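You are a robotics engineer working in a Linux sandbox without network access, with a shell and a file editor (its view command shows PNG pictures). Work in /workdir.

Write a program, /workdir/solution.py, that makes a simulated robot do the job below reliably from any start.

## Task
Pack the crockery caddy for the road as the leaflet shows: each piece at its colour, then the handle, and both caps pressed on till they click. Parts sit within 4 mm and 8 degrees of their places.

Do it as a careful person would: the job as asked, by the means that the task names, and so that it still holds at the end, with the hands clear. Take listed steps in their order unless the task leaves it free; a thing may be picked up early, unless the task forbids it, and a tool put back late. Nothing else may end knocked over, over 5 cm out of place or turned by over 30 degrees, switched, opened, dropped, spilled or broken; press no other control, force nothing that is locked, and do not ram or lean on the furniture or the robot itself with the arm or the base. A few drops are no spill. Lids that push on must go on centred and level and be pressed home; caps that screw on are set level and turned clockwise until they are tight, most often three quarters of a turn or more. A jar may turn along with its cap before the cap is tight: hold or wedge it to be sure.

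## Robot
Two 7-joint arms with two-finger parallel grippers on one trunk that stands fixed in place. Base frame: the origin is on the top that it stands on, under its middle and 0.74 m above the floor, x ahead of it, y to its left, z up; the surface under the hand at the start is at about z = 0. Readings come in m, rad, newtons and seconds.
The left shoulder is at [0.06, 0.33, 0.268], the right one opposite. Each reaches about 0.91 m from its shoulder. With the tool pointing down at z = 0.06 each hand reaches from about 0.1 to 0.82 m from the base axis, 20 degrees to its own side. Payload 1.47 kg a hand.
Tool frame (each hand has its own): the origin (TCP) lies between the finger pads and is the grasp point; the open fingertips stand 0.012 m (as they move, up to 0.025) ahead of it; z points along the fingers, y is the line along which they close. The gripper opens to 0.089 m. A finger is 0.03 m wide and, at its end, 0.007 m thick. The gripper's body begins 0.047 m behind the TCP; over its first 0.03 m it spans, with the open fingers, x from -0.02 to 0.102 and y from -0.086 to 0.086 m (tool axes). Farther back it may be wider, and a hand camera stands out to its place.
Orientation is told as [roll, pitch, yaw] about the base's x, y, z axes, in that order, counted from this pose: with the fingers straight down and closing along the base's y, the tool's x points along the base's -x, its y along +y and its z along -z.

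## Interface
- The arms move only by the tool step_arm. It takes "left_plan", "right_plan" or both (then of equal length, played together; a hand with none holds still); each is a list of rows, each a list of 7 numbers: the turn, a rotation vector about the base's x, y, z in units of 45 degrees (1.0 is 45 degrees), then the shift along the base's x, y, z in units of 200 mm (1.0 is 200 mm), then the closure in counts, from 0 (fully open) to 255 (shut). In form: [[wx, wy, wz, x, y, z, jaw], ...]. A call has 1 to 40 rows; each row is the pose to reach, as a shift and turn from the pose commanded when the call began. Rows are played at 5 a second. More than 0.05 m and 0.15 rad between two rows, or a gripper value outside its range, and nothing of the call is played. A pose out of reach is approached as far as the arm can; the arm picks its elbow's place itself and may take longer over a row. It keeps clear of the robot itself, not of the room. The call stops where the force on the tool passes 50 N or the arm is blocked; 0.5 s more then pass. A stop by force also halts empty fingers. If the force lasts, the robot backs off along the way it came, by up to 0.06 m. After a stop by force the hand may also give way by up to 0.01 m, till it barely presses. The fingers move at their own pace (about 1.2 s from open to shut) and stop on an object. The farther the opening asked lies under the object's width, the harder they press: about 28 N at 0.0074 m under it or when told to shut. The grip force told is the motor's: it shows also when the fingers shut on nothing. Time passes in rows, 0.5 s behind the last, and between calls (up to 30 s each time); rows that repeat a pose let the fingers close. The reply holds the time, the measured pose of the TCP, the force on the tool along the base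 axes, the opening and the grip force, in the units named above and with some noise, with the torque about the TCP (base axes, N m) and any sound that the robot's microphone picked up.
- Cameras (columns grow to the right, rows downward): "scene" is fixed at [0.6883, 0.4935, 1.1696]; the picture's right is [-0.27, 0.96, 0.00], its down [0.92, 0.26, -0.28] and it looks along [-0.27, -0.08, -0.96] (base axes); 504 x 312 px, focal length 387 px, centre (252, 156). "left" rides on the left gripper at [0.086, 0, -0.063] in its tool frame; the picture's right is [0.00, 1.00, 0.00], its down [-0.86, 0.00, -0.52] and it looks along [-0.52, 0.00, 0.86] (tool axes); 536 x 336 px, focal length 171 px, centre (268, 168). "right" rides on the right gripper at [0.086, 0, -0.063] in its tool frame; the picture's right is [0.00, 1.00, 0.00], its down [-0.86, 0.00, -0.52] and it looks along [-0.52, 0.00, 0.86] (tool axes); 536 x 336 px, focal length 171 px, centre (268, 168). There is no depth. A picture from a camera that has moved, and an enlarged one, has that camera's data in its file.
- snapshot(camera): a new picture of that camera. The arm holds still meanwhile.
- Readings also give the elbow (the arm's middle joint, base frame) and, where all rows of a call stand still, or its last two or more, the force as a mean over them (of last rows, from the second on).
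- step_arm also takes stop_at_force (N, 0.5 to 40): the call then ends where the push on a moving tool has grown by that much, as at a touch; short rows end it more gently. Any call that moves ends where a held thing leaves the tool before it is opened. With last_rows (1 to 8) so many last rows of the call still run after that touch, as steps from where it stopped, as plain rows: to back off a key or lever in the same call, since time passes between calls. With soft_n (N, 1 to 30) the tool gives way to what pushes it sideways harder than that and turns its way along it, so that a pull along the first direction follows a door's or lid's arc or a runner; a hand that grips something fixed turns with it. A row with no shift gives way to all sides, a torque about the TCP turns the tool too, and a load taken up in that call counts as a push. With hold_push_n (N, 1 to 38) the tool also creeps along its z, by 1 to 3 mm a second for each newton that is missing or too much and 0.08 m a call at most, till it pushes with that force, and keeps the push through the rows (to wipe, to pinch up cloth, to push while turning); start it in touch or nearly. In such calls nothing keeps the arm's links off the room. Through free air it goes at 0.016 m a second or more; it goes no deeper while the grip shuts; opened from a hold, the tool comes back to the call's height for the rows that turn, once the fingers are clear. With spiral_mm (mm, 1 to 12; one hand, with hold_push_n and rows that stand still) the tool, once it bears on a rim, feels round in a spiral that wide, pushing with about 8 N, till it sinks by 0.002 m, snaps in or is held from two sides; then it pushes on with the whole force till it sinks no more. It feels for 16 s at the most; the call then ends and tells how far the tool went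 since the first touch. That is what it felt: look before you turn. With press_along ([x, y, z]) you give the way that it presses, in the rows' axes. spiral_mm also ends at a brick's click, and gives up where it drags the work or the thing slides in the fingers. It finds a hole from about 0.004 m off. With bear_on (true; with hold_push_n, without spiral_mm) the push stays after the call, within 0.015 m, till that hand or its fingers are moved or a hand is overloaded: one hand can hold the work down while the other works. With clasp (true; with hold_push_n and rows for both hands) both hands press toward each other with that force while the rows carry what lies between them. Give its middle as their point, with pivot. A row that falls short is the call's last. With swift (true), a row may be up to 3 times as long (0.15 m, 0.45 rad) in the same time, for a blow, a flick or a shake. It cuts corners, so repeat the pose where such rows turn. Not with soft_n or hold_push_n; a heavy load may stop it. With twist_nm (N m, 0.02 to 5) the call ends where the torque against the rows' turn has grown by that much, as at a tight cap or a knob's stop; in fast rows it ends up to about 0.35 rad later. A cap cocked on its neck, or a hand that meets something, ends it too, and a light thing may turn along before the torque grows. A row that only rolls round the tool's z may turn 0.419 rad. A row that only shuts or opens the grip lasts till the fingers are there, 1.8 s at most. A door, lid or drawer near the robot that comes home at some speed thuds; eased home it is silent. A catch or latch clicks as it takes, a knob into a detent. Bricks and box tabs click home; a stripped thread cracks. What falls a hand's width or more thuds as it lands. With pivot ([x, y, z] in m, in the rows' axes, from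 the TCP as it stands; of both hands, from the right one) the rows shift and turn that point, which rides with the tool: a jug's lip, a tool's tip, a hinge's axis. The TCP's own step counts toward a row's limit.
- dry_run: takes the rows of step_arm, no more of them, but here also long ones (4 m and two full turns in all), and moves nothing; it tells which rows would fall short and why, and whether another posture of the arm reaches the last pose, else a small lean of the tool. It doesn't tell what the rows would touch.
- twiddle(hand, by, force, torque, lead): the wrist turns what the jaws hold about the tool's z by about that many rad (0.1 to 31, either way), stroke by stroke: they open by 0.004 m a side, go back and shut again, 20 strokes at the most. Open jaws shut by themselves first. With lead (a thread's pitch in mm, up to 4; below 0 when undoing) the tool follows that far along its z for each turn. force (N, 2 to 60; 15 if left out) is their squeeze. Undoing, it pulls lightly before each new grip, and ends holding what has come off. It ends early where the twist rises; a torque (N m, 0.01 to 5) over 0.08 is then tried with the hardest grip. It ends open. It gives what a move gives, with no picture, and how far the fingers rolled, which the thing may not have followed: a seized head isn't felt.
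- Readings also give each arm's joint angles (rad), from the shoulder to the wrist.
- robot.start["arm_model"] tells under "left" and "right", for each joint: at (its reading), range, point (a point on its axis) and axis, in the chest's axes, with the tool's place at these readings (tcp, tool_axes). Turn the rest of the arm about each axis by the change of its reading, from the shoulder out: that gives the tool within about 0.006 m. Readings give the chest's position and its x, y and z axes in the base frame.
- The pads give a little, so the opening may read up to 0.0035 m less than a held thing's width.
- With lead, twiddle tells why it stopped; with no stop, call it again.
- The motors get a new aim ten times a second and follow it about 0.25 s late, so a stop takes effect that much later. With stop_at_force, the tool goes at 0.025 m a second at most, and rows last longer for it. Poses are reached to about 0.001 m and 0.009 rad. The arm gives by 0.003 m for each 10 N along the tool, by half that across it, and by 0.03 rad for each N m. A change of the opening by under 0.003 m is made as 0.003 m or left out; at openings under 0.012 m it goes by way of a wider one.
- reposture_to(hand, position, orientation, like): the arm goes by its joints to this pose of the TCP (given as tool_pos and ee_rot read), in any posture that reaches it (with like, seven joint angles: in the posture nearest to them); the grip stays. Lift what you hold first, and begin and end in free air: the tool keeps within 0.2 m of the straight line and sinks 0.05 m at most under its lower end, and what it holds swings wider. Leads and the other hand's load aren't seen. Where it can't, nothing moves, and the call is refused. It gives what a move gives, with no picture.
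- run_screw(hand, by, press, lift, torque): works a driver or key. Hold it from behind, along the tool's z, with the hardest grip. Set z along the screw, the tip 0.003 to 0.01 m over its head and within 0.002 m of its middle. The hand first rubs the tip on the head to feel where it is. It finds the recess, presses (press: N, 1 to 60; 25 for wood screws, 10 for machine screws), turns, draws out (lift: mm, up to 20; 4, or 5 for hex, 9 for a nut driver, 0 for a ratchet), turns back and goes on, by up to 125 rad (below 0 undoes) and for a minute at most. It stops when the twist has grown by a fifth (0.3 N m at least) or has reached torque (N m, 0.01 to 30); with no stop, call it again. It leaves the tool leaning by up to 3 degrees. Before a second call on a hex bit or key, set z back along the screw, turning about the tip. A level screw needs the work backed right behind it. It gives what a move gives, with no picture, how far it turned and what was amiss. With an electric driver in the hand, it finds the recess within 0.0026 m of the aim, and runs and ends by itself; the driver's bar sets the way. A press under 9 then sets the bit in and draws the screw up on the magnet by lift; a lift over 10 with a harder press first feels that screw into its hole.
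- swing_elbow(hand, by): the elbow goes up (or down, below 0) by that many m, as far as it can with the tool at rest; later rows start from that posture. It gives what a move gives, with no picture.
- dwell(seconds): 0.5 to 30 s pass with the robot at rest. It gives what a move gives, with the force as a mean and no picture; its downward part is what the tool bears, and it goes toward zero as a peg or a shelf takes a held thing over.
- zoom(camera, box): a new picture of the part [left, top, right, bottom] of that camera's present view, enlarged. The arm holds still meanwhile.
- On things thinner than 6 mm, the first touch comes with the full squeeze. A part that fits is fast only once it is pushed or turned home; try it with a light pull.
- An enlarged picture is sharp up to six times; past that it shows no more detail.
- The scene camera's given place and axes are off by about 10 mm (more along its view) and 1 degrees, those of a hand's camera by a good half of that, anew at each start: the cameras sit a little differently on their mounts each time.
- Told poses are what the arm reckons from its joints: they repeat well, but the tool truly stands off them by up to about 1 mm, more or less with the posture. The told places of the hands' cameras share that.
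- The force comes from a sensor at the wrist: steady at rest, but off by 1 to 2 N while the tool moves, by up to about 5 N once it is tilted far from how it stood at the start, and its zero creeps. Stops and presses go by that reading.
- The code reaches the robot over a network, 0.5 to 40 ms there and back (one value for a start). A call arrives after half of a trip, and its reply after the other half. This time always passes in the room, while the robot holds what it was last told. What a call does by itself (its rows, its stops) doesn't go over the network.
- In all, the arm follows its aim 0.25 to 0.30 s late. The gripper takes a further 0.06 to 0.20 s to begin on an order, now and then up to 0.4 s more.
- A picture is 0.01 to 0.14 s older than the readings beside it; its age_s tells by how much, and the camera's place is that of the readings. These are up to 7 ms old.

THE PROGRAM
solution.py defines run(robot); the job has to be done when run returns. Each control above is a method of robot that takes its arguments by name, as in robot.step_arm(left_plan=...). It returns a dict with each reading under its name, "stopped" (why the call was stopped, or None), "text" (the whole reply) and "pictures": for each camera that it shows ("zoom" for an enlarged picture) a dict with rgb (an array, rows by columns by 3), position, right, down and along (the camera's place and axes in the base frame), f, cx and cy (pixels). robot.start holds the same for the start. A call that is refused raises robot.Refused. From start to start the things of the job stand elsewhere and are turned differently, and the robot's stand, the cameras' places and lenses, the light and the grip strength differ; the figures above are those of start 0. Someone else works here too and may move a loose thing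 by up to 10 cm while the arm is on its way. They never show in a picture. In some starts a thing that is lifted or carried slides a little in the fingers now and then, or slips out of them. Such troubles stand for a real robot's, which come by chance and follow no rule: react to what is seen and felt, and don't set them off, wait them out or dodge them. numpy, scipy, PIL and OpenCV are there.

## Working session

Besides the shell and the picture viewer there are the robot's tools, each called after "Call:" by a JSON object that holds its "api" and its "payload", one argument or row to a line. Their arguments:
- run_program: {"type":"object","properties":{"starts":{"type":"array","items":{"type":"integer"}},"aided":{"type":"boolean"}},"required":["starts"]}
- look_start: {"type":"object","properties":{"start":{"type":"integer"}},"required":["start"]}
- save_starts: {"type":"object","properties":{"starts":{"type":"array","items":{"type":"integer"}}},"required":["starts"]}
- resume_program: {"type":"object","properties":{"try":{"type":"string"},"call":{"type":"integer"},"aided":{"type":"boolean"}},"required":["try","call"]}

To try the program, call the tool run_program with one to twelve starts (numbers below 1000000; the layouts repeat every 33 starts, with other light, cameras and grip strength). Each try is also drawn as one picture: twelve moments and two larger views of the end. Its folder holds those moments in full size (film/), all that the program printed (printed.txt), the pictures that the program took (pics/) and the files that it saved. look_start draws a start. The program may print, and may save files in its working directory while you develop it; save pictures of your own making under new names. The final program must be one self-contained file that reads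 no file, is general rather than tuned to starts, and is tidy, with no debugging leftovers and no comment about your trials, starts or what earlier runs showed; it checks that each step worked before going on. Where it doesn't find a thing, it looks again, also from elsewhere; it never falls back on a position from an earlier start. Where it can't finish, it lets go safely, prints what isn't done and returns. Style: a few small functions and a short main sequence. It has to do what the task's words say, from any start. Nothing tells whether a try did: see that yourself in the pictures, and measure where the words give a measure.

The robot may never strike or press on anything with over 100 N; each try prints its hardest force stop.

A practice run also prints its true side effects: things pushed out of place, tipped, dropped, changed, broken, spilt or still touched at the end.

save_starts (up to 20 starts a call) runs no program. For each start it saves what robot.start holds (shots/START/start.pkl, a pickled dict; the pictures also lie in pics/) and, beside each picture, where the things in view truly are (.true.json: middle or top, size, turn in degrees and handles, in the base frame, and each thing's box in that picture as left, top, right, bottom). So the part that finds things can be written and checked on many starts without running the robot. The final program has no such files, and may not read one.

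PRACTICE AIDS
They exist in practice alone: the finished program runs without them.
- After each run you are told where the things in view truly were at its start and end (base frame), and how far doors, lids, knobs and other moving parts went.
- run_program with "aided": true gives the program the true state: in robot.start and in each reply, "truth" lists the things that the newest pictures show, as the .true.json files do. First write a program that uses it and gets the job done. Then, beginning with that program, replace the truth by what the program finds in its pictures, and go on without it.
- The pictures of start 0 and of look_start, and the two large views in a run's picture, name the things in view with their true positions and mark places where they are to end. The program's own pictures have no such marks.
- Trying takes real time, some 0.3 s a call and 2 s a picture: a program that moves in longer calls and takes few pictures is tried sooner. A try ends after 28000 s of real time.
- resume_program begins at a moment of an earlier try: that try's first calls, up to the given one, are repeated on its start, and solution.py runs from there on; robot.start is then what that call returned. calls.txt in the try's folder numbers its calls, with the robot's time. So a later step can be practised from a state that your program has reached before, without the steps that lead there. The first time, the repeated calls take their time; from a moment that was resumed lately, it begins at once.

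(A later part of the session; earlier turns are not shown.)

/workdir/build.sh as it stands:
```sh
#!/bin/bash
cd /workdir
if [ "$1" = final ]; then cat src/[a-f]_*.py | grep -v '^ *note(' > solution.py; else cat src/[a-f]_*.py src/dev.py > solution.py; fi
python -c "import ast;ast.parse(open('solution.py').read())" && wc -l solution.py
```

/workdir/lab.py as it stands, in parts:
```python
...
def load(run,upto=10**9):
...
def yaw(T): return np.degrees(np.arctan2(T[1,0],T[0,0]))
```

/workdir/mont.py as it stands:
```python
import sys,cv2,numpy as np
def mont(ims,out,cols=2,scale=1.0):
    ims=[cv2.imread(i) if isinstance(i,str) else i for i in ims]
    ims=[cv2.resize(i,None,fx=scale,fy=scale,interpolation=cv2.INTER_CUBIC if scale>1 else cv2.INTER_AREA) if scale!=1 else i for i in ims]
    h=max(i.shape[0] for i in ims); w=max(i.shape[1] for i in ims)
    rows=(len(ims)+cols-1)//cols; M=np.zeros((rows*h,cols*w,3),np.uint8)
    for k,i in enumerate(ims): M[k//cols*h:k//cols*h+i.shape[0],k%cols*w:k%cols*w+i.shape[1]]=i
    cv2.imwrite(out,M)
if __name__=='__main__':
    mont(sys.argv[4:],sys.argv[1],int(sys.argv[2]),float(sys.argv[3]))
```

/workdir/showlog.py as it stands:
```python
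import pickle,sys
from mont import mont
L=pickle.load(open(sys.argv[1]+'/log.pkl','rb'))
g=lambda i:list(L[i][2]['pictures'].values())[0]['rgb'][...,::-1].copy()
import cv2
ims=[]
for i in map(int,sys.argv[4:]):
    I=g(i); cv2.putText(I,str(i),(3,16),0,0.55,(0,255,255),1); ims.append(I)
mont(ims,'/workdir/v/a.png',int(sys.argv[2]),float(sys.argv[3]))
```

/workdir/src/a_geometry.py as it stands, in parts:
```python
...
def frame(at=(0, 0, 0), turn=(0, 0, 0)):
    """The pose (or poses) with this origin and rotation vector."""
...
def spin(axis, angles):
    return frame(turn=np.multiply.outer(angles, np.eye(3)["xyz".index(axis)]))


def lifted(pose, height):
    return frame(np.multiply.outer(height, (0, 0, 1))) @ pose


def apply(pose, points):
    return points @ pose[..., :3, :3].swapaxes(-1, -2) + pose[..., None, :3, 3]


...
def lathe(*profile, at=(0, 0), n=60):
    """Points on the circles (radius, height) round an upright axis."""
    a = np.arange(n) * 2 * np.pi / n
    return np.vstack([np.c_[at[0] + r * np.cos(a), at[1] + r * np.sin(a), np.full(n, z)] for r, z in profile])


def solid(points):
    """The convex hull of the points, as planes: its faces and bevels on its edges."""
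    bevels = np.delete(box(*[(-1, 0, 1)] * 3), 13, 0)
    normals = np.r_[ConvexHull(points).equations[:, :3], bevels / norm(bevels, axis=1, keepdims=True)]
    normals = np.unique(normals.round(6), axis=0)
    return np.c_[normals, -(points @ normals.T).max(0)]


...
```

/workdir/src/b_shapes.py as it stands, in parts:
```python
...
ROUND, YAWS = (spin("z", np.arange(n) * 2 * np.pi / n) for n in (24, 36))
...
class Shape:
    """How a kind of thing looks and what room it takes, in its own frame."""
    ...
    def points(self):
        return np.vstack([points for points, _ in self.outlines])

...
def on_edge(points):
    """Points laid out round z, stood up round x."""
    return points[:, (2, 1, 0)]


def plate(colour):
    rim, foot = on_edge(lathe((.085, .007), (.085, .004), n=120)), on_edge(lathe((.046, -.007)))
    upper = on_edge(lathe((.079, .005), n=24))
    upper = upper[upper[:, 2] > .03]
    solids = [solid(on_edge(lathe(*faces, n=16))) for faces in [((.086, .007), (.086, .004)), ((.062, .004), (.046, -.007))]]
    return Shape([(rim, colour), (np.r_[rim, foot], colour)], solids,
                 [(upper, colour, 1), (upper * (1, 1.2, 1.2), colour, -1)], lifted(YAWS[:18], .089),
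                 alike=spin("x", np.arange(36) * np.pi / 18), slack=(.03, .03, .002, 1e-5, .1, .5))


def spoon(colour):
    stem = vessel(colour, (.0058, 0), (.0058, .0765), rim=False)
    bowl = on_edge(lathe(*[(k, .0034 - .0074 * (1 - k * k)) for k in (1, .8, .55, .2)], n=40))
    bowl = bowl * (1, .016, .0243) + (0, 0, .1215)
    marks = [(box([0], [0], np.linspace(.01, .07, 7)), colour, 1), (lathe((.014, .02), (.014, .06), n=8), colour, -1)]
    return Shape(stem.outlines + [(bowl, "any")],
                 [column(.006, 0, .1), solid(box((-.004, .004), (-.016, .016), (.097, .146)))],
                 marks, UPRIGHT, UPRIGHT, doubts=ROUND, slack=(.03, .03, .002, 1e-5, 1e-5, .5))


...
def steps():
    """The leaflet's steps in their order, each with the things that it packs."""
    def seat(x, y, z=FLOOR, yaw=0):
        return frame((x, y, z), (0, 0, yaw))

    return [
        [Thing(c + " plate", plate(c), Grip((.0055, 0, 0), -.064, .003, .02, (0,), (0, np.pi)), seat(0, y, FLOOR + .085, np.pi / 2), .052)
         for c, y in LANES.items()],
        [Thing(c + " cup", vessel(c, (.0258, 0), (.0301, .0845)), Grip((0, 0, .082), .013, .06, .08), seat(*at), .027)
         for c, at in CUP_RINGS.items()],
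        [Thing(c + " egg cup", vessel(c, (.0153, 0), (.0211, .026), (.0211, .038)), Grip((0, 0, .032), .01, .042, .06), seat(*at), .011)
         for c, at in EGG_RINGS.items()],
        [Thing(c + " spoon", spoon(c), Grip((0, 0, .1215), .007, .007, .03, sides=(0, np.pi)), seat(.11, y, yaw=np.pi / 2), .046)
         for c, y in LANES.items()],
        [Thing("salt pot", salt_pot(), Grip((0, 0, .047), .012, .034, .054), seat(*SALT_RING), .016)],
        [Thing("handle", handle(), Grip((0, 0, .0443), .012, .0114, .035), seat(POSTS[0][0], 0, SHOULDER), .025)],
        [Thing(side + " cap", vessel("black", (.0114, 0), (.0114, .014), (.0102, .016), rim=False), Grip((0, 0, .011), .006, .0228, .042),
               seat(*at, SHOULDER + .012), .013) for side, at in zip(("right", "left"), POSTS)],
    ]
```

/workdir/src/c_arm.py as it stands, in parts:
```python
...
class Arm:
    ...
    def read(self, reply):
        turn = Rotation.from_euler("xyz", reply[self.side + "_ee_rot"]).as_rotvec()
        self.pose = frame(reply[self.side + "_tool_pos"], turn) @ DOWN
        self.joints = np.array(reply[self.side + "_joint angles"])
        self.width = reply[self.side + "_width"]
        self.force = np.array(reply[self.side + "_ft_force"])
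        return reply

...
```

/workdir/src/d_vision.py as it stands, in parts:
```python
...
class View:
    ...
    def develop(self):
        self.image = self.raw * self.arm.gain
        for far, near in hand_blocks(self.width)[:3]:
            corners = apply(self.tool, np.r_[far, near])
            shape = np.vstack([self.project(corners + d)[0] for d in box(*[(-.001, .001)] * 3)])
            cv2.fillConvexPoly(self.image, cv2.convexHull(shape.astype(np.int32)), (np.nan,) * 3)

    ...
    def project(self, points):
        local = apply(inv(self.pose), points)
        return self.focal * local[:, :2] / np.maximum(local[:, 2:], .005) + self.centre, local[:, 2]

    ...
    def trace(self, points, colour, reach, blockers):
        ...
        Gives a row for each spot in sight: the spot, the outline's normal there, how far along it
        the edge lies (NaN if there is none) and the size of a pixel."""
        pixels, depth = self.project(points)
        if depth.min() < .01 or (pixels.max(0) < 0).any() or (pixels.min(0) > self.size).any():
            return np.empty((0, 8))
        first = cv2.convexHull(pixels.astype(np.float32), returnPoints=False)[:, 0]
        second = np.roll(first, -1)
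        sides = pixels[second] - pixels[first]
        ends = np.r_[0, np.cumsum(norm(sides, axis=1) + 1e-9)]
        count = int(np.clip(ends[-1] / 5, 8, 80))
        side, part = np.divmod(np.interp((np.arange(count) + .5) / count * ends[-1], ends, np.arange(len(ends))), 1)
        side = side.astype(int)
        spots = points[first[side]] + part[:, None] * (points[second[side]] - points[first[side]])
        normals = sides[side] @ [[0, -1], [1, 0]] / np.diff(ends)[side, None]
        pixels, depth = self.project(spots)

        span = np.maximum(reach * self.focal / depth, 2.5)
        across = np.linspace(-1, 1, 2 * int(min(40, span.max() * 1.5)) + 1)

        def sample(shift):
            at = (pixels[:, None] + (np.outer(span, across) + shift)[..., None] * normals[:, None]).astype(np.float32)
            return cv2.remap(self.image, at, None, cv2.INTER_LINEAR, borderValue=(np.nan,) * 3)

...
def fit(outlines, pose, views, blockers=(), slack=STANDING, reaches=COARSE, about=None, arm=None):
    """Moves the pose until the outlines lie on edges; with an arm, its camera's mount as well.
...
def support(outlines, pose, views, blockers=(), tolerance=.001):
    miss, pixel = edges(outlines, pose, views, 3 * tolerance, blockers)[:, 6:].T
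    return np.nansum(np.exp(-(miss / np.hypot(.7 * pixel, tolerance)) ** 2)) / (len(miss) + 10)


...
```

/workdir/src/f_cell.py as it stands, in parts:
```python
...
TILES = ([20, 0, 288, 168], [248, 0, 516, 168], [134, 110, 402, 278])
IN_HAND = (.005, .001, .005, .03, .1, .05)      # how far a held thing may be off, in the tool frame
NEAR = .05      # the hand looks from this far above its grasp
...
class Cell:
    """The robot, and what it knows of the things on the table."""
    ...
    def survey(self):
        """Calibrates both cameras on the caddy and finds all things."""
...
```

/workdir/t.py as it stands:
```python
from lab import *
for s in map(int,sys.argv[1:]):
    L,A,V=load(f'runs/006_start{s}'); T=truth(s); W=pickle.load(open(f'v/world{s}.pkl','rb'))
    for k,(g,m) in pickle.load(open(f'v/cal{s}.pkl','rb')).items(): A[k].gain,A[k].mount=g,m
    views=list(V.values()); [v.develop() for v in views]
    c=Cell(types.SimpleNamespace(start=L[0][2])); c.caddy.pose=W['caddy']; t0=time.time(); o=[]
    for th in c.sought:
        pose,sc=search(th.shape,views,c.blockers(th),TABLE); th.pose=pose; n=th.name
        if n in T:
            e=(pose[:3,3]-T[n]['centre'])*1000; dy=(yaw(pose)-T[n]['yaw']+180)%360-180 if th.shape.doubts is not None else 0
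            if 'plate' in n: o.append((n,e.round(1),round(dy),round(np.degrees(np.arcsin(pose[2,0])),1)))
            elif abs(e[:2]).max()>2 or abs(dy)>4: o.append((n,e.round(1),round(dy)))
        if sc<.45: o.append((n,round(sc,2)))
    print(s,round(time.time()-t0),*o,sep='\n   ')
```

Call:
{"api": "run_program", "payload": {
  "starts": [1],
  "aided": true
}}

```text
start 1: the program ran to its end; ended at 80 s after 80 calls; force stops 0; side effects: cad red plate is still touched; picture: runs/007_start1/film.png
truly, at the start (base frame, m): red picnic plate middle [0.251, 0.033, 0.089], turned 100.0 degrees; red picnic cup middle [0.511, 0.67, 0.043], turned -115.0 degrees; red egg cup middle [0.435, 0.087, 0.019], turned 92.0 degrees; red picnic spoon middle [0.508, 0.603, 0.073], turned -83.0 degrees; yellow picnic plate middle [0.264, -0.038, 0.089], turned 100.0 degrees; yellow picnic cup middle [0.326, 0.544, 0.043], turned 108.0 degrees; yellow egg cup middle [0.445, -0.084, 0.019], turned -7.0 degrees; yellow picnic spoon middle [0.196, 0.512, 0.073], turned 169.0 degrees; green picnic plate middle [0.245, 0.069, 0.089], turned 100.0 degrees; green picnic cup middle [0.29, 0.695, 0.043], turned -13.0 degrees; green egg cup middle [0.394, -0.188, 0.019], turned 40.0 degrees; green picnic spoon middle [0.252, 0.607, 0.073], turned 36.0 degrees; blue picnic plate middle [0.258, -0.002, 0.089], turned 100.0 degrees; blue picnic cup middle [0.411, 0.8, 0.043], turned -107.0 degrees; blue egg cup middle [0.402, -0.005, 0.019], turned -87.0 degrees; blue picnic spoon middle [0.38, 0.638, 0.073], turned 92.0 degrees
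truly, at the end (base frame, m): red picnic plate middle [0.251, 0.036, 0.089], turned 100.0 degrees; red picnic cup middle [0.511, 0.67, 0.043], turned -115.0 degrees; red egg cup middle [0.435, 0.087, 0.019], turned 92.0 degrees; red picnic spoon middle [0.508, 0.603, 0.073], turned -83.0 degrees; yellow picnic plate middle [0.264, -0.035, 0.089], turned 100.0 degrees; yellow picnic cup middle [0.326, 0.544, 0.043], turned 108.0 degrees; yellow egg cup middle [0.445, -0.084, 0.019], turned -7.0 degrees; yellow picnic spoon middle [0.196, 0.512, 0.073], turned 169.0 degrees; green picnic plate middle [0.245, 0.071, 0.089], turned 101.0 degrees; green picnic cup middle [0.29, 0.695, 0.043], turned -13.0 degrees; green egg cup middle [0.394, -0.188, 0.019], turned 40.0 degrees; green picnic spoon middle [0.252, 0.607, 0.073], turned 36.0 degrees; blue picnic plate middle [0.258, 0.0, 0.089], turned 102.0 degrees; blue picnic cup middle [0.411, 0.8, 0.043], turned -107.0 degrees; blue egg cup middle [0.402, -0.005, 0.019], turned -87.0 degrees; blue picnic spoon middle [0.38, 0.638, 0.073], turned 92.0 degrees
Traceback (most recent call last):
  File "solution.py", line 924, in run
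    _run(_Spy(robot))
    ~~~~^^^^^^^^^^^^^
  File "solution.py", line 895, in run
    cell.put(thing, cell.take(thing))
                    ~~~~~~~~~^^^^^^^
  File "solution.py", line 848, in take
    raise Trouble("the grip is wrong")
<run_path>.Trouble: the grip is wrong

real s 121 cpu s 21 calls 81
```

```bash
cd /workdir && cat runs/007_start1/notes.txt; cat > sh.py <<'E'
import pickle,sys,numpy as np
L=pickle.load(open(sys.argv[1]+'/log.pkl','rb')); a,b=int(sys.argv[2]),int(sys.argv[3])
for i,l in list(enumerate(L))[a:b]:
    r=l[2]; k=l[1]
    side='left' if 'left_plan' in k else 'right' if 'right_plan' in k else k.get('hand')
    if 'refused' in r: print(i,l[0],r); continue
    if side:
        extra=[x for x in r['text'].split('\n') if not x.startswith(('left_','right_','chest','clock'))]
        print(i,l[0][:4],side[0],len(k.get(side+'_plan',[])),'t',r['clock'],r[side+'_tool_pos'],r[side+'_ee_rot'],'F',r[side+'_ft_force'],'T',r[side+'_wrist_torque'],'w',r[side+'_width'],r[side+'_gripper_force'],r['stopped'] or '',*extra,'[%.1fs]'%(l[3]-L[i-1][3]))
    else: print(i,l[0],end='; ')
E
python sh.py runs/007_start1 60 90; python showlog.py runs/007_start1 2 1.5 76 77
```

```text
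  71 red plate 1.893 left tilt -0.302
  77   sight [-1.8 1.0 -1.6] 0.631
  80   width 0.007 0.003 [0.8 -1.8 0.8]
60 zoom; 61 zoom; 62 repo l 0 t 41.6 [0.4305, 0.2989, 0.2796] [0.0, -0.002, -3.138] F [-0.1, 0.3, 0.3] T [-0.04, -0.02, -0.01] w 0.0888 0.1  [2.3s]
63 snapshot; 64 zoom; 65 zoom; 66 zoom; 67 repo l 0 t 44.9 [0.3797, 0.4202, 0.3002] [-0.002, 0.002, -1.302] F [0.6, 0.1, 0.1] T [-0.01, 0.08, 0.0] w 0.0888 0.0  [3.1s]
68 snapshot; 69 zoom; 70 zoom; 71 zoom; 72 step l 3 t 63.4 [0.3798, 0.42, 0.3001] [-0.002, 0.002, -1.302] F [0.7, -0.1, 0.2] T [0.02, 0.1, 0.0] w 0.0204 0.1  left joints allow a turn about the tool's z of: [5.934, -2.793] [31.9s]
73 repo l 0 t 65.0 [0.3835, 0.2074, 0.3931] [-0.026, 0.005, -2.135] F [0.2, 0.3, 0.4] T [-0.03, 0.03, 0.0] w 0.0204 0.0  [1.7s]
74 repo l 0 t 66.6 [0.2515, 0.0333, 0.4038] [-0.049, -0.007, -2.962] F [0.4, -0.1, 0.6] T [0.01, 0.05, 0.0] w 0.0204 0.1  [1.6s]
75 step l 5 t 74.4 [0.2529, 0.0335, 0.2272] [-0.042, -0.005, -2.949] F [0.2, 0.0, 0.7] T [0.01, 0.02, 0.0] w 0.0204 0.0  left joints allow a turn about the tool's z of: [5.236, -2.618] [7.3s]
76 snapshot; 77 zoom; 78 step l 2 t 75.4 [0.2505, 0.0335, 0.2215] [-0.061, -0.003, -2.958] F [0.5, 0.0, 0.3] T [0.02, 0.06, 0.0] w 0.0204 0.1  left joints allow a turn about the tool's z of: [5.236, -1.92] [1.1s]
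79 step l 3 t 78.0 [0.2506, 0.0338, 0.1754] [-0.061, -0.003, -2.958] F [0.2, 0.1, 0.5] T [-0.02, 0.04, 0.0] w 0.0204 0.0  left joints allow a turn about the tool's z of: [5.061, -1.92] [2.5s]
80 step l 3 t 79.7 [0.251, 0.0331, 0.1759] [-0.043, -0.003, -2.958] F [0.8, -1.8, 0.8] T [-0.58, -0.07, -0.02] w 0.0072 28.0  left joints allow a turn about the tool's z of: [5.061, -1.92] [3.2s]
```

View /workdir/v/a.png

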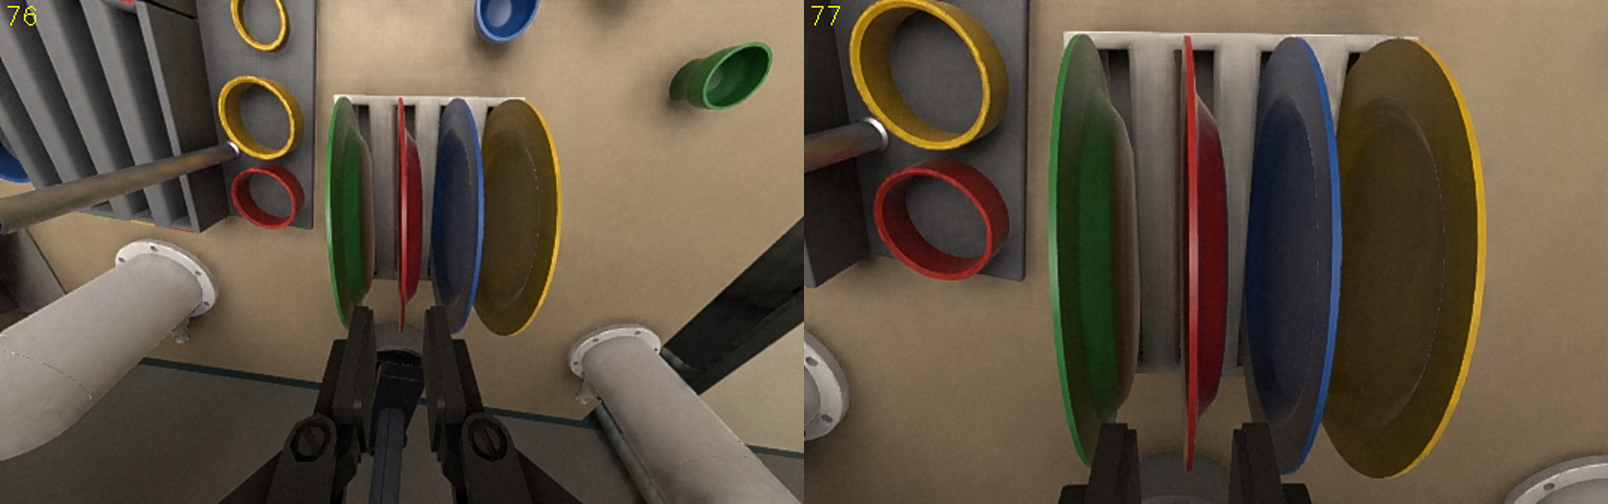

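```bash
cd /workdir && python - <<'E'
from lab import *
L=pickle.load(open('runs/007_start1/log.pkl','rb'))
I=L[77][2]['pictures']['zoom']['rgb'][...,::-1]
a=cv2.resize(I[10:170,150:370],None,fx=4,fy=4,interpolation=cv2.INTER_CUBIC); b=cv2.resize(I[170:330,150:370],None,fx=4,fy=4,interpolation=cv2.INTER_CUBIC)
g=lambda x:(255*(x/255.)**.7).astype(np.uint8)
cv2.imwrite('v/a.png',g(np.hstack([a,b])))
E
```

```text
(no output)
```

View /workdir/v/a.png

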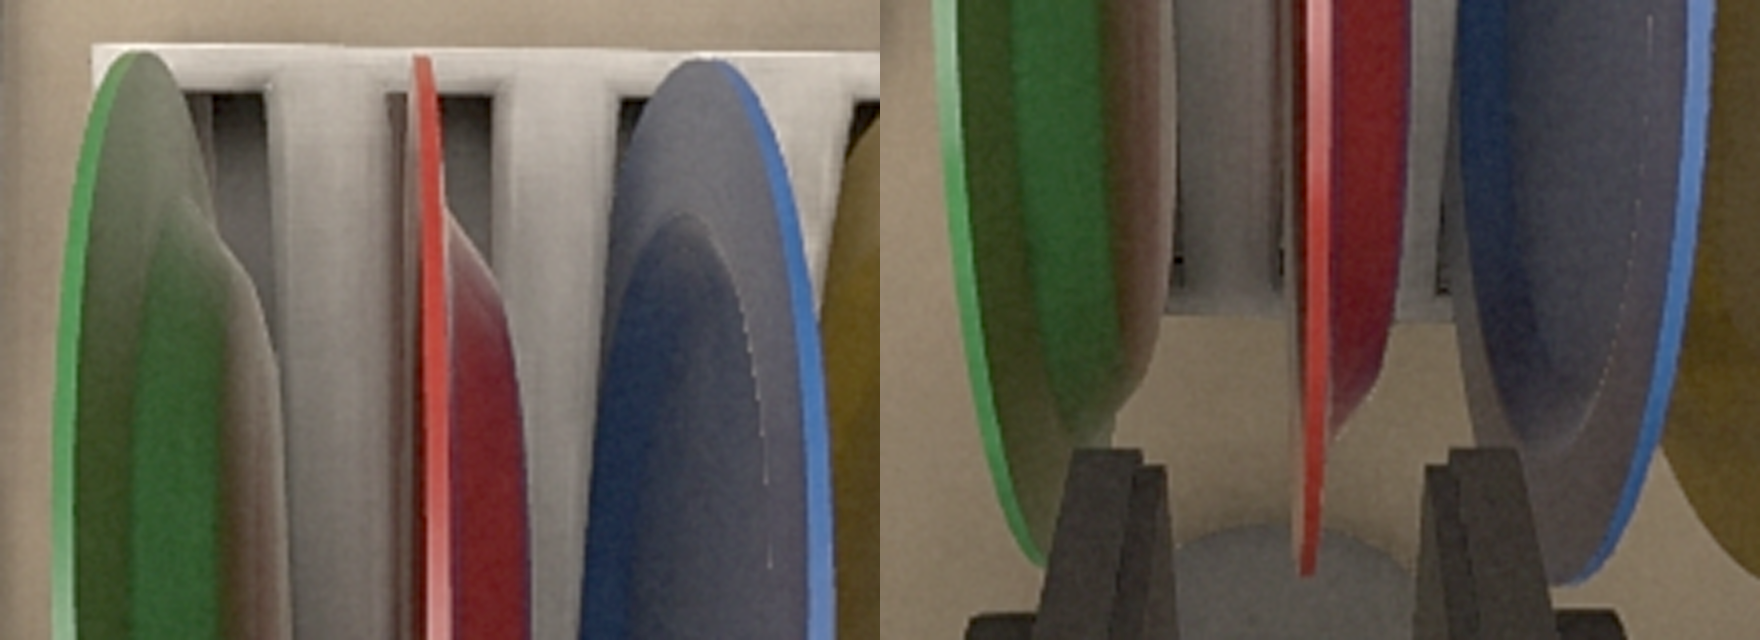

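```bash
cd /workdir && tail -8 runs/007_start1/calls.txt | cut -c1-150; cat > solution.py <<'E'
def run(robot):
    print([k for k in robot.start])
    def st(dz,jaw,n=3):
        r=robot.step_arm(left_plan=[[0,0,0,0,0,dz/.2,jaw]]*n); return r
    st(.016,196)
    for k in range(7):
        r=st(0,255); print(r['left_tool_pos'],r['left_ee_rot'],r['left_width'],r['left_ft_force'],r['left_wrist_torque'],r['left_gripper_force'])
        st(0,196); st(-.0025,196)
E
```

```text
73 65.0 s reposture_to
74 66.6 s reposture_to
75 74.4 s step_arm
76 74.4 s snapshot
77 74.4 s zoom
78 75.4 s step_arm
79 78.0 s step_arm
80 79.7 s step_arm
```

Call:
{"api": "resume_program", "payload": {
  "try": "007_start1",
  "call": 79,
  "aided": true
}}

```text
start 1: the program ran to its end; ended at 110 s after 22 calls; force stops 0; side effects: none; picture: runs/008_start1/film.png
truly, at the start (base frame, m): red picnic plate middle [0.251, 0.033, 0.089], turned 100.0 degrees; red picnic cup middle [0.511, 0.67, 0.043], turned -115.0 degrees; red egg cup middle [0.435, 0.087, 0.019], turned 92.0 degrees; red picnic spoon middle [0.508, 0.603, 0.073], turned -83.0 degrees; yellow picnic plate middle [0.264, -0.038, 0.089], turned 100.0 degrees; yellow picnic cup middle [0.326, 0.544, 0.043], turned 108.0 degrees; yellow egg cup middle [0.445, -0.084, 0.019], turned -7.0 degrees; yellow picnic spoon middle [0.196, 0.512, 0.073], turned 169.0 degrees; green picnic plate middle [0.245, 0.069, 0.089], turned 100.0 degrees; green picnic cup middle [0.29, 0.695, 0.043], turned -13.0 degrees; green egg cup middle [0.394, -0.188, 0.019], turned 40.0 degrees; green picnic spoon middle [0.252, 0.607, 0.073], turned 36.0 degrees; blue picnic plate middle [0.258, -0.002, 0.089], turned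 100.0 degrees; blue picnic cup middle [0.411, 0.8, 0.043], turned -107.0 degrees; blue egg cup middle [0.402, -0.005, 0.019], turned -87.0 degrees; blue picnic spoon middle [0.38, 0.638, 0.073], turned 92.0 degrees
truly, at the end (base frame, m): red picnic plate middle [0.252, 0.036, 0.089], turned 105.0 degrees; red picnic cup middle [0.511, 0.67, 0.043], turned -115.0 degrees; red egg cup middle [0.435, 0.087, 0.019], turned 92.0 degrees; red picnic spoon middle [0.508, 0.603, 0.073], turned -83.0 degrees; yellow picnic plate middle [0.264, -0.035, 0.089], turned 100.0 degrees; yellow picnic cup middle [0.326, 0.544, 0.043], turned 108.0 degrees; yellow egg cup middle [0.445, -0.084, 0.019], turned -7.0 degrees; yellow picnic spoon middle [0.196, 0.512, 0.073], turned 169.0 degrees; green picnic plate middle [0.245, 0.071, 0.089], turned 100.0 degrees; green picnic cup middle [0.29, 0.695, 0.043], turned -13.0 degrees; green egg cup middle [0.394, -0.188, 0.019], turned 40.0 degrees; green picnic spoon middle [0.252, 0.607, 0.073], turned 36.0 degrees; blue picnic plate middle [0.258, 0.0, 0.089], turned 101.0 degrees; blue picnic cup middle [0.411, 0.8, 0.043], turned -107.0 degrees; blue egg cup middle [0.402, -0.005, 0.019], turned -87.0 degrees; blue picnic spoon middle [0.38, 0.638, 0.073], turned 92.0 degrees
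['stopped', 'text', 'clock', 'left_tool_pos', 'left_ee_rot', 'left_ft_force', 'left_wrist_torque', 'left_width', 'left_gripper_force', 'left_joint angles', 'left_elbow', 'right_tool_pos', 'right_ee_rot', 'right_ft_force', 'right_wrist_torque', 'right_width', 'right_gripper_force', 'right_joint angles', 'right_elbow', "left joints allow a turn about the tool's z of", 'chest position', 'chest axes', 'truth', 'pictures', 'arm_model']
[0.2505, 0.0334, 0.1917] [-0.059, -0.003, -2.958] 0.0033 [0.3, -0.2, 0.2] [-0.03, 0.03, -0.01] 25.5
[0.2507, 0.0335, 0.1895] [-0.056, -0.004, -2.958] 0.0033 [0.2, -0.4, 0.5] [-0.12, -0.03, 0.0] 25.3
[0.2508, 0.0333, 0.1869] [-0.057, -0.007, -2.959] 0.0033 [0.5, -0.9, 0.6] [-0.24, 0.02, 0.0] 25.2
[0.2508, 0.033, 0.1832] [-0.05, -0.007, -2.958] 0.0036 [0.4, -1.4, 0.5] [-0.29, -0.02, -0.01] 25.9
[0.2512, 0.0331, 0.1816] [-0.051, -0.001, -2.958] 0.0036 [0.4, -2.2, 0.4] [-0.32, -0.05, 0.0] 25.7
[0.2512, 0.0332, 0.1793] [-0.044, -0.005, -2.959] 0.0045 [1.1, -2.1, 0.7] [-0.45, 0.05, 0.0] 26.2
[0.2506, 0.0331, 0.1768] [-0.045, -0.003, -2.96] 0.0063 [0.5, -2.0, 0.5] [-0.58, -0.05, -0.01] 27.6
```

```bash
cd /workdir && cat > replay.py <<'E'
"""Replays a run's log through the present source; gives the cell at the point where they part."""
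from lab import *
import traceback
class Stop(Exception): pass
class Replay:
    class Refused(Exception): pass
    def __init__(s,run,upto=10**9):
        s.L=pickle.load(open(run+'/log.pkl','rb')); s.start=s.L[0][2]; s.i=0; s.upto=upto
    def __getattr__(s,name):
        def call(**k):
            s.i+=1
            if s.i>=len(s.L) or s.i>s.upto or s.L[s.i][0]!=name: raise Stop(s.i,name)
            if 'refused' in s.L[s.i][2]: raise s.Refused(s.L[s.i][2]['refused'])
            return s.L[s.i][2]
        return call
def calibrated(run):
    L,A,V=load(run)
    f=f'v/cal_{os.path.basename(run)}.pkl'
    if not os.path.exists(f):
        r=Replay(run); c=Cell(r); c.survey()
        pickle.dump(({a.side:(a.gain,a.mount) for a in c.arms},{t.name:t.pose for t in [c.caddy,c.rack]+c.sought}),open(f,'wb'))
    cal,W=pickle.load(open(f,'rb'))
    for k,(g,m) in cal.items(): A[k].gain,A[k].mount=g,m
    for v in V.values(): v.develop()
    return L,A,V,W
E
cat > t4.py <<'E'
from replay import *
L,A,V,W=calibrated('runs/007_start1')
sh=plate('red'); vs=[V[76],V[77]]
p=fit(sh.outlines[:1],W['red plate'],vs,[],sh.slack); print(p, np.degrees(np.arcsin(p[2,0])))
g=fit(plate('green').outlines[:1],W['green plate'],vs,[],sh.slack)
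v=V[77]; k=4
I=cv2.resize((255*(v.rgb[...,::-1]/255.)**.7).astype(np.uint8),None,fx=k,fy=k,interpolation=cv2.INTER_CUBIC)
for P in (p,g):
  for r,x,c in[(.085,.007,(255,255,255)),(.068,.004,(255,0,255)),(.062,.004,(255,255,0)),(.055,-.007,(0,255,255)),(.046,-.007,(0,255,0))]:
    uv=(v.project(apply(P,on_edge(lathe((r,x),n=200))))[0]+.5)*k
    for u in uv: cv2.circle(I,tuple(u.astype(int)),1,c,-1)
cv2.imwrite('v/a.png',np.hstack([I[40:680,600:1300],I[680:1320,600:1300]]))
E
python t4.py
```

```text
[[-0.1776 -0.984   0.0151  0.2271]
 [ 0.9826 -0.1781 -0.0521  0.0286]
 [ 0.054   0.0056  0.9985  0.0883]
 [ 0.      0.      0.      1.    ]] 3.0939856129823693
```

View /workdir/v/a.png

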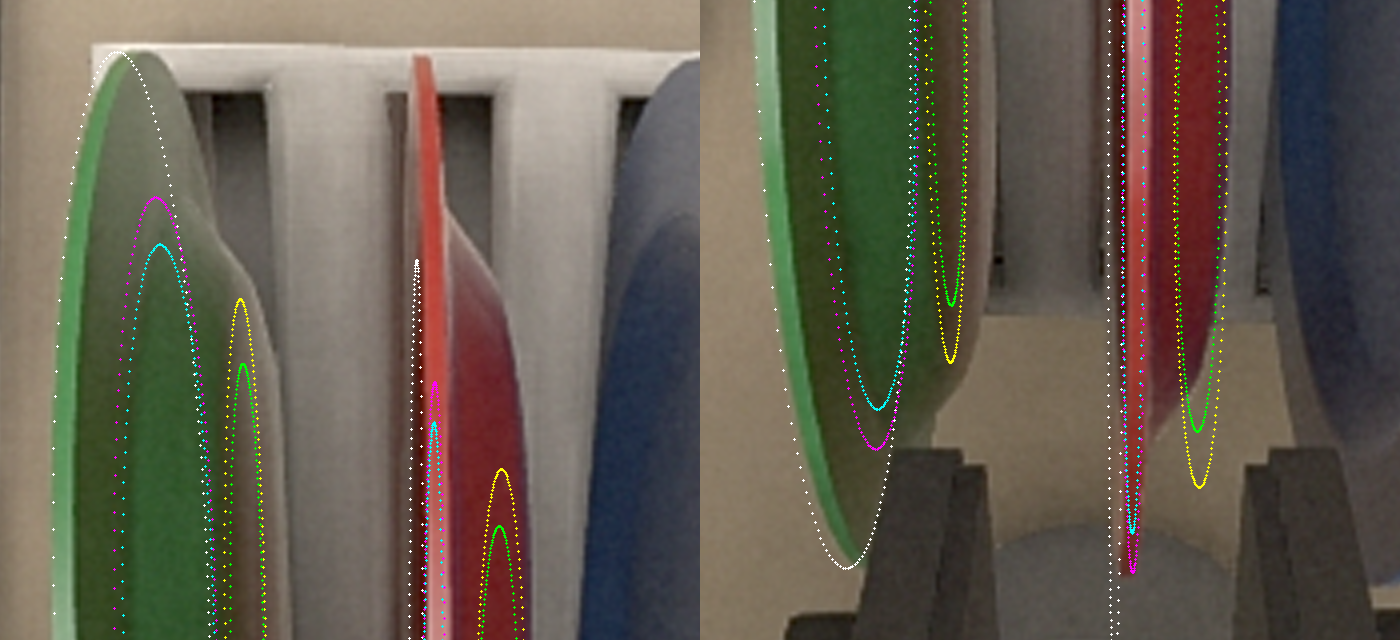

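```bash
cd /workdir && python - <<'E'
p='/workdir/src/d_vision.py'; s=open(p).read()
old=s[s.index("        ends = np.r_[0, np.cumsum("):s.index("        pixels, depth = self.project(spots)")]
new='''        lengths = norm(sides, axis=1) + 1e-9
        sides = sides / lengths[:, None]
        bends = norm(np.roll(sides, 1, 0) - sides, axis=1) + norm(np.roll(sides, -1, 0) - sides, axis=1)
        ends = np.r_[0, np.cumsum(lengths / lengths.sum() + .5 * bends / (bends.sum() + 1e-9) * np.minimum(1, lengths / .3))]
        count = int(np.clip(lengths.sum() / 5, 8, 80))
        side, part = np.divmod(np.interp((np.arange(count) + .5) / count * ends[-1], ends, np.arange(len(ends))), 1)
        side = side.astype(int)
        spots = points[first[side]] + part[:, None] * (points[second[side]] - points[first[side]])
        normals = sides[side] @ [[0, -1], [1, 0]]
'''
s=s.replace(old,new); open(p,'w').write(s)
p='/workdir/src/b_shapes.py'; s=open(p).read()
s=s.replace("on_edge(lathe((.046, -.007)))","on_edge(lathe((.058, -.007)))").replace("(np.r_[rim, foot], colour)","(foot, colour)").replace("((.062, .004), (.046, -.007))","((.069, .004), (.059, -.007))").replace("-.064, .003","-.072, .003")
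open(p,'w').write(s)
E
cat > t4.py <<'E'
from replay import *
L,A,V,W=calibrated('runs/007_start1')
sh=plate('red'); vs=[V[76],V[77]]
for o in (sh.outlines[:1],sh.outlines):
  for d in (0,.005,-.005):
    p=fit(o,frame((d,d/2,-d/2))@W['red plate'],vs,[],sh.slack); print(p[:3,3],yaw(p), np.degrees(np.arcsin(p[2,0])),support(o,p,vs))
E
python t4.py; python t.py 0 4 5
```

```text
[0.2512 0.0322 0.0874] 101.13255604651573 2.325559613788496 0.7470714761848072
[0.251  0.0322 0.0867] 101.07945022118581 2.390440160634559 0.7533192472784995
[0.2513 0.0322 0.0879] 101.13438642149349 2.3151477209053004 0.7307049910745896
[0.2507 0.0353 0.0876] 100.2157620507595 4.371987096833821 0.4819068570910319
[0.2511 0.0354 0.0827] 100.46314924270462 4.4209263541257044 0.5028404142035275
[0.2475 0.0345 0.0857] 100.05352822841189 4.191643644112895 0.4849302385143953
0
   18
   ('red plate', array([ 0.2, -0. ,  0.2]), 0, np.float64(3.5))
   ('red plate', np.float64(0.29))
   ('yellow plate', array([ 0.2,  1.8, -0. ]), 0, np.float64(4.4))
   ('yellow plate', np.float64(0.39))
   ('green plate', array([-0.1, -0.2, -0. ]), 0, np.float64(3.7))
   ('green plate', np.float64(0.35))
   ('blue plate', array([0.3, 0.3, 0.2]), 0, np.float64(3.4))
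   ('blue plate', np.float64(0.42))
4
   18
   ('red plate', array([-0.1, -1.1,  0.6]), 0, np.float64(3.1))
   ('red plate', np.float64(0.25))
   ('yellow plate', array([-0. , -1.5,  0.3]), 0, np.float64(2.6))
   ('yellow plate', np.float64(0.26))
   ('green plate', array([-0.2, -1.4, -0.3]), 0, np.float64(3.3))
   ('green plate', np.float64(0.31))
   ('blue plate', array([ 0.6,  0.4, -0.3]), 0, np.float64(4.2))
   ('blue plate', np.float64(0.41))
   ('red cup', np.float64(0.41))
   ('yellow cup', np.float64(0.42))
   ('yellow egg cup', np.float64(0.42))
5
   19
   ('red plate', array([ 0. , -0. ,  2.1]), 0, np.float64(3.5))
   ('red plate', np.float64(0.3))
   ('yellow plate', array([ 0.9, -1.5,  0.4]), 0, np.float64(2.6))
   ('yellow plate', np.float64(0.27))
   ('green plate', array([-0.1, -1.7,  0.9]), 0, np.float64(2.7))
   ('green plate', np.float64(0.29))
   ('blue plate', array([ 1.6, -0.6,  1.4]), 0, np.float64(2.6))
   ('blue plate', np.float64(0.38))
   ('red cup', np.float64(0.43))
```

```bash
cd /workdir && python - <<'E'
p='/workdir/src/b_shapes.py'; s=open(p).read()
a=s.index("def plate("); b=s.index("def spoon(")
s=s[:a]+'''def plate(colour):
    rim, upper = on_edge(lathe((.085, .007), (.085, .004), n=120)), on_edge(lathe((.079, .005), n=24))
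    upper = upper[upper[:, 2] > .03]
    solids = [solid(on_edge(lathe(*faces, n=16))) for faces in [((.086, .007), (.086, .004)), ((.069, .004), (.059, -.007))]]
    return Shape([(rim, colour)], solids, [(upper, colour, 1), (upper * (1, 1.2, 1.2), colour, -1)],
                 rests=lifted(YAWS[:18] @ spin("y", -.06), .089), alike=spin("x", np.arange(36) * np.pi / 18),
                 slack=(.03, .03, .0002, 1e-5, .001, .5))


'''+s[b:]
open(p,'w').write(s)
p='/workdir/src/f_cell.py'; s=open(p).read()
s=s.replace("IN_HAND = (.005, .001, .005, .03, .1, .05) ","IN_HAND = (.004, .0003, .004, .005, .05, .005) ")
open(p,'w').write(s)
E
python t.py 0 4 5 | grep -v cup; ./build.sh
```

```text
0
   17
   ('red plate', array([ 0.3, -0.2,  0.2]), 0, np.float64(3.4))
   ('yellow plate', array([ 0.6,  0.4, -0.1]), 0, np.float64(3.4))
   ('green plate', array([-0.1, -0.6, -0. ]), 0, np.float64(3.4))
   ('blue plate', array([0.3, 0.3, 0.1]), 0, np.float64(3.4))
4
   16
   ('red plate', array([-0.1, -1. ,  0.1]), 0, np.float64(3.4))
   ('red plate', np.float64(0.4))
   ('yellow plate', array([ 0.3, -0.8,  0.1]), 0, np.float64(3.4))
   ('yellow plate', np.float64(0.39))
   ('green plate', array([-0.2, -1.3, -0.1]), 0, np.float64(3.4))
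   ('blue plate', array([ 0.4, -0.3,  0.1]), 0, np.float64(3.4))
5
   17
   ('red plate', array([0.3, 0. , 0.1]), 0, np.float64(3.4))
   ('red plate', np.float64(0.38))
   ('yellow plate', array([ 0.9, -0.7,  0. ]), 0, np.float64(3.4))
   ('yellow plate', np.float64(0.4))
   ('green plate', array([-0.4, -0. ,  0. ]), 0, np.float64(3.4))
   ('green plate', np.float64(0.43))
   ('blue plate', array([1.2, 0. , 0.1]), 0, np.float64(3.4))
932 solution.py
```

Call:
{"api": "run_program", "payload": {
  "starts": [1],
  "aided": true
}}

```text
start 1: the program ran to its end; ended at 1007 s after 635 calls; force stops 0; side effects: cad cap2 is still touched; picture: runs/009_start1/film.png
truly, at the start (base frame, m): red picnic plate middle [0.251, 0.033, 0.089], turned 100.0 degrees; red picnic cup middle [0.511, 0.67, 0.043], turned -115.0 degrees; red egg cup middle [0.435, 0.087, 0.019], turned 92.0 degrees; red picnic spoon middle [0.508, 0.603, 0.073], turned -83.0 degrees; yellow picnic plate middle [0.264, -0.038, 0.089], turned 100.0 degrees; yellow picnic cup middle [0.326, 0.544, 0.043], turned 108.0 degrees; yellow egg cup middle [0.445, -0.084, 0.019], turned -7.0 degrees; yellow picnic spoon middle [0.196, 0.512, 0.073], turned 169.0 degrees; green picnic plate middle [0.245, 0.069, 0.089], turned 100.0 degrees; green picnic cup middle [0.29, 0.695, 0.043], turned -13.0 degrees; green egg cup middle [0.394, -0.188, 0.019], turned 40.0 degrees; green picnic spoon middle [0.252, 0.607, 0.073], turned 36.0 degrees; blue picnic plate middle [0.258, -0.002, 0.089], turned 100.0 degrees; blue picnic cup middle [0.411, 0.8, 0.043], turned -107.0 degrees; blue egg cup middle [0.402, -0.005, 0.019], turned -87.0 degrees; blue picnic spoon middle [0.38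, 0.638, 0.073], turned 92.0 degrees
truly, at the end (base frame, m): red picnic plate middle [0.271, 0.242, 0.093], turned 174.0 degrees; red picnic cup middle [0.22, 0.176, 0.051], turned 40.0 degrees; red egg cup middle [0.423, 0.175, 0.027], turned 158.0 degrees; red picnic spoon middle [0.378, 0.246, 0.081], turned 89.0 degrees; yellow picnic plate middle [0.263, 0.278, 0.092], turned 172.0 degrees; yellow picnic cup middle [0.293, 0.174, 0.051], turned 110.0 degrees; yellow egg cup middle [0.365, 0.175, 0.027], turned -2.0 degrees; yellow picnic spoon middle [0.378, 0.282, 0.081], turned 85.0 degrees; green picnic plate middle [0.269, 0.314, 0.093], turned 173.0 degrees; green picnic cup middle [0.293, 0.426, 0.051], turned -41.0 degrees; green egg cup middle [0.366, 0.426, 0.027], turned -134.0 degrees; green picnic spoon middle [0.378, 0.317, 0.081], turned 90.0 degrees; blue picnic plate middle [0.265, 0.35, 0.092], turned 171.0 degrees; blue picnic cup middle [0.219, 0.426, 0.051], turned -172.0 degrees; blue egg cup middle [0.423, 0.425, 0.027], turned -84.0 degrees; blue picnic spoon middle [0.379, 0.354, 0.081], turned 90.0 degrees
Traceback (most recent call last):
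  File "solution.py", line 926, in run
    _run(_Spy(robot))
    ~~~~^^^^^^^^^^^^^
  File "solution.py", line 897, in run
    cell.put(thing, cell.take(thing))
    ~~~~~~~~^^^^^^^^^^^^^^^^^^^^^^^^^
  File "solution.py", line 861, in put
    raise Trouble("there is no room to set it down")
<run_path>.Trouble: there is no room to set it down

real s 1617 cpu s 69 calls 636
```

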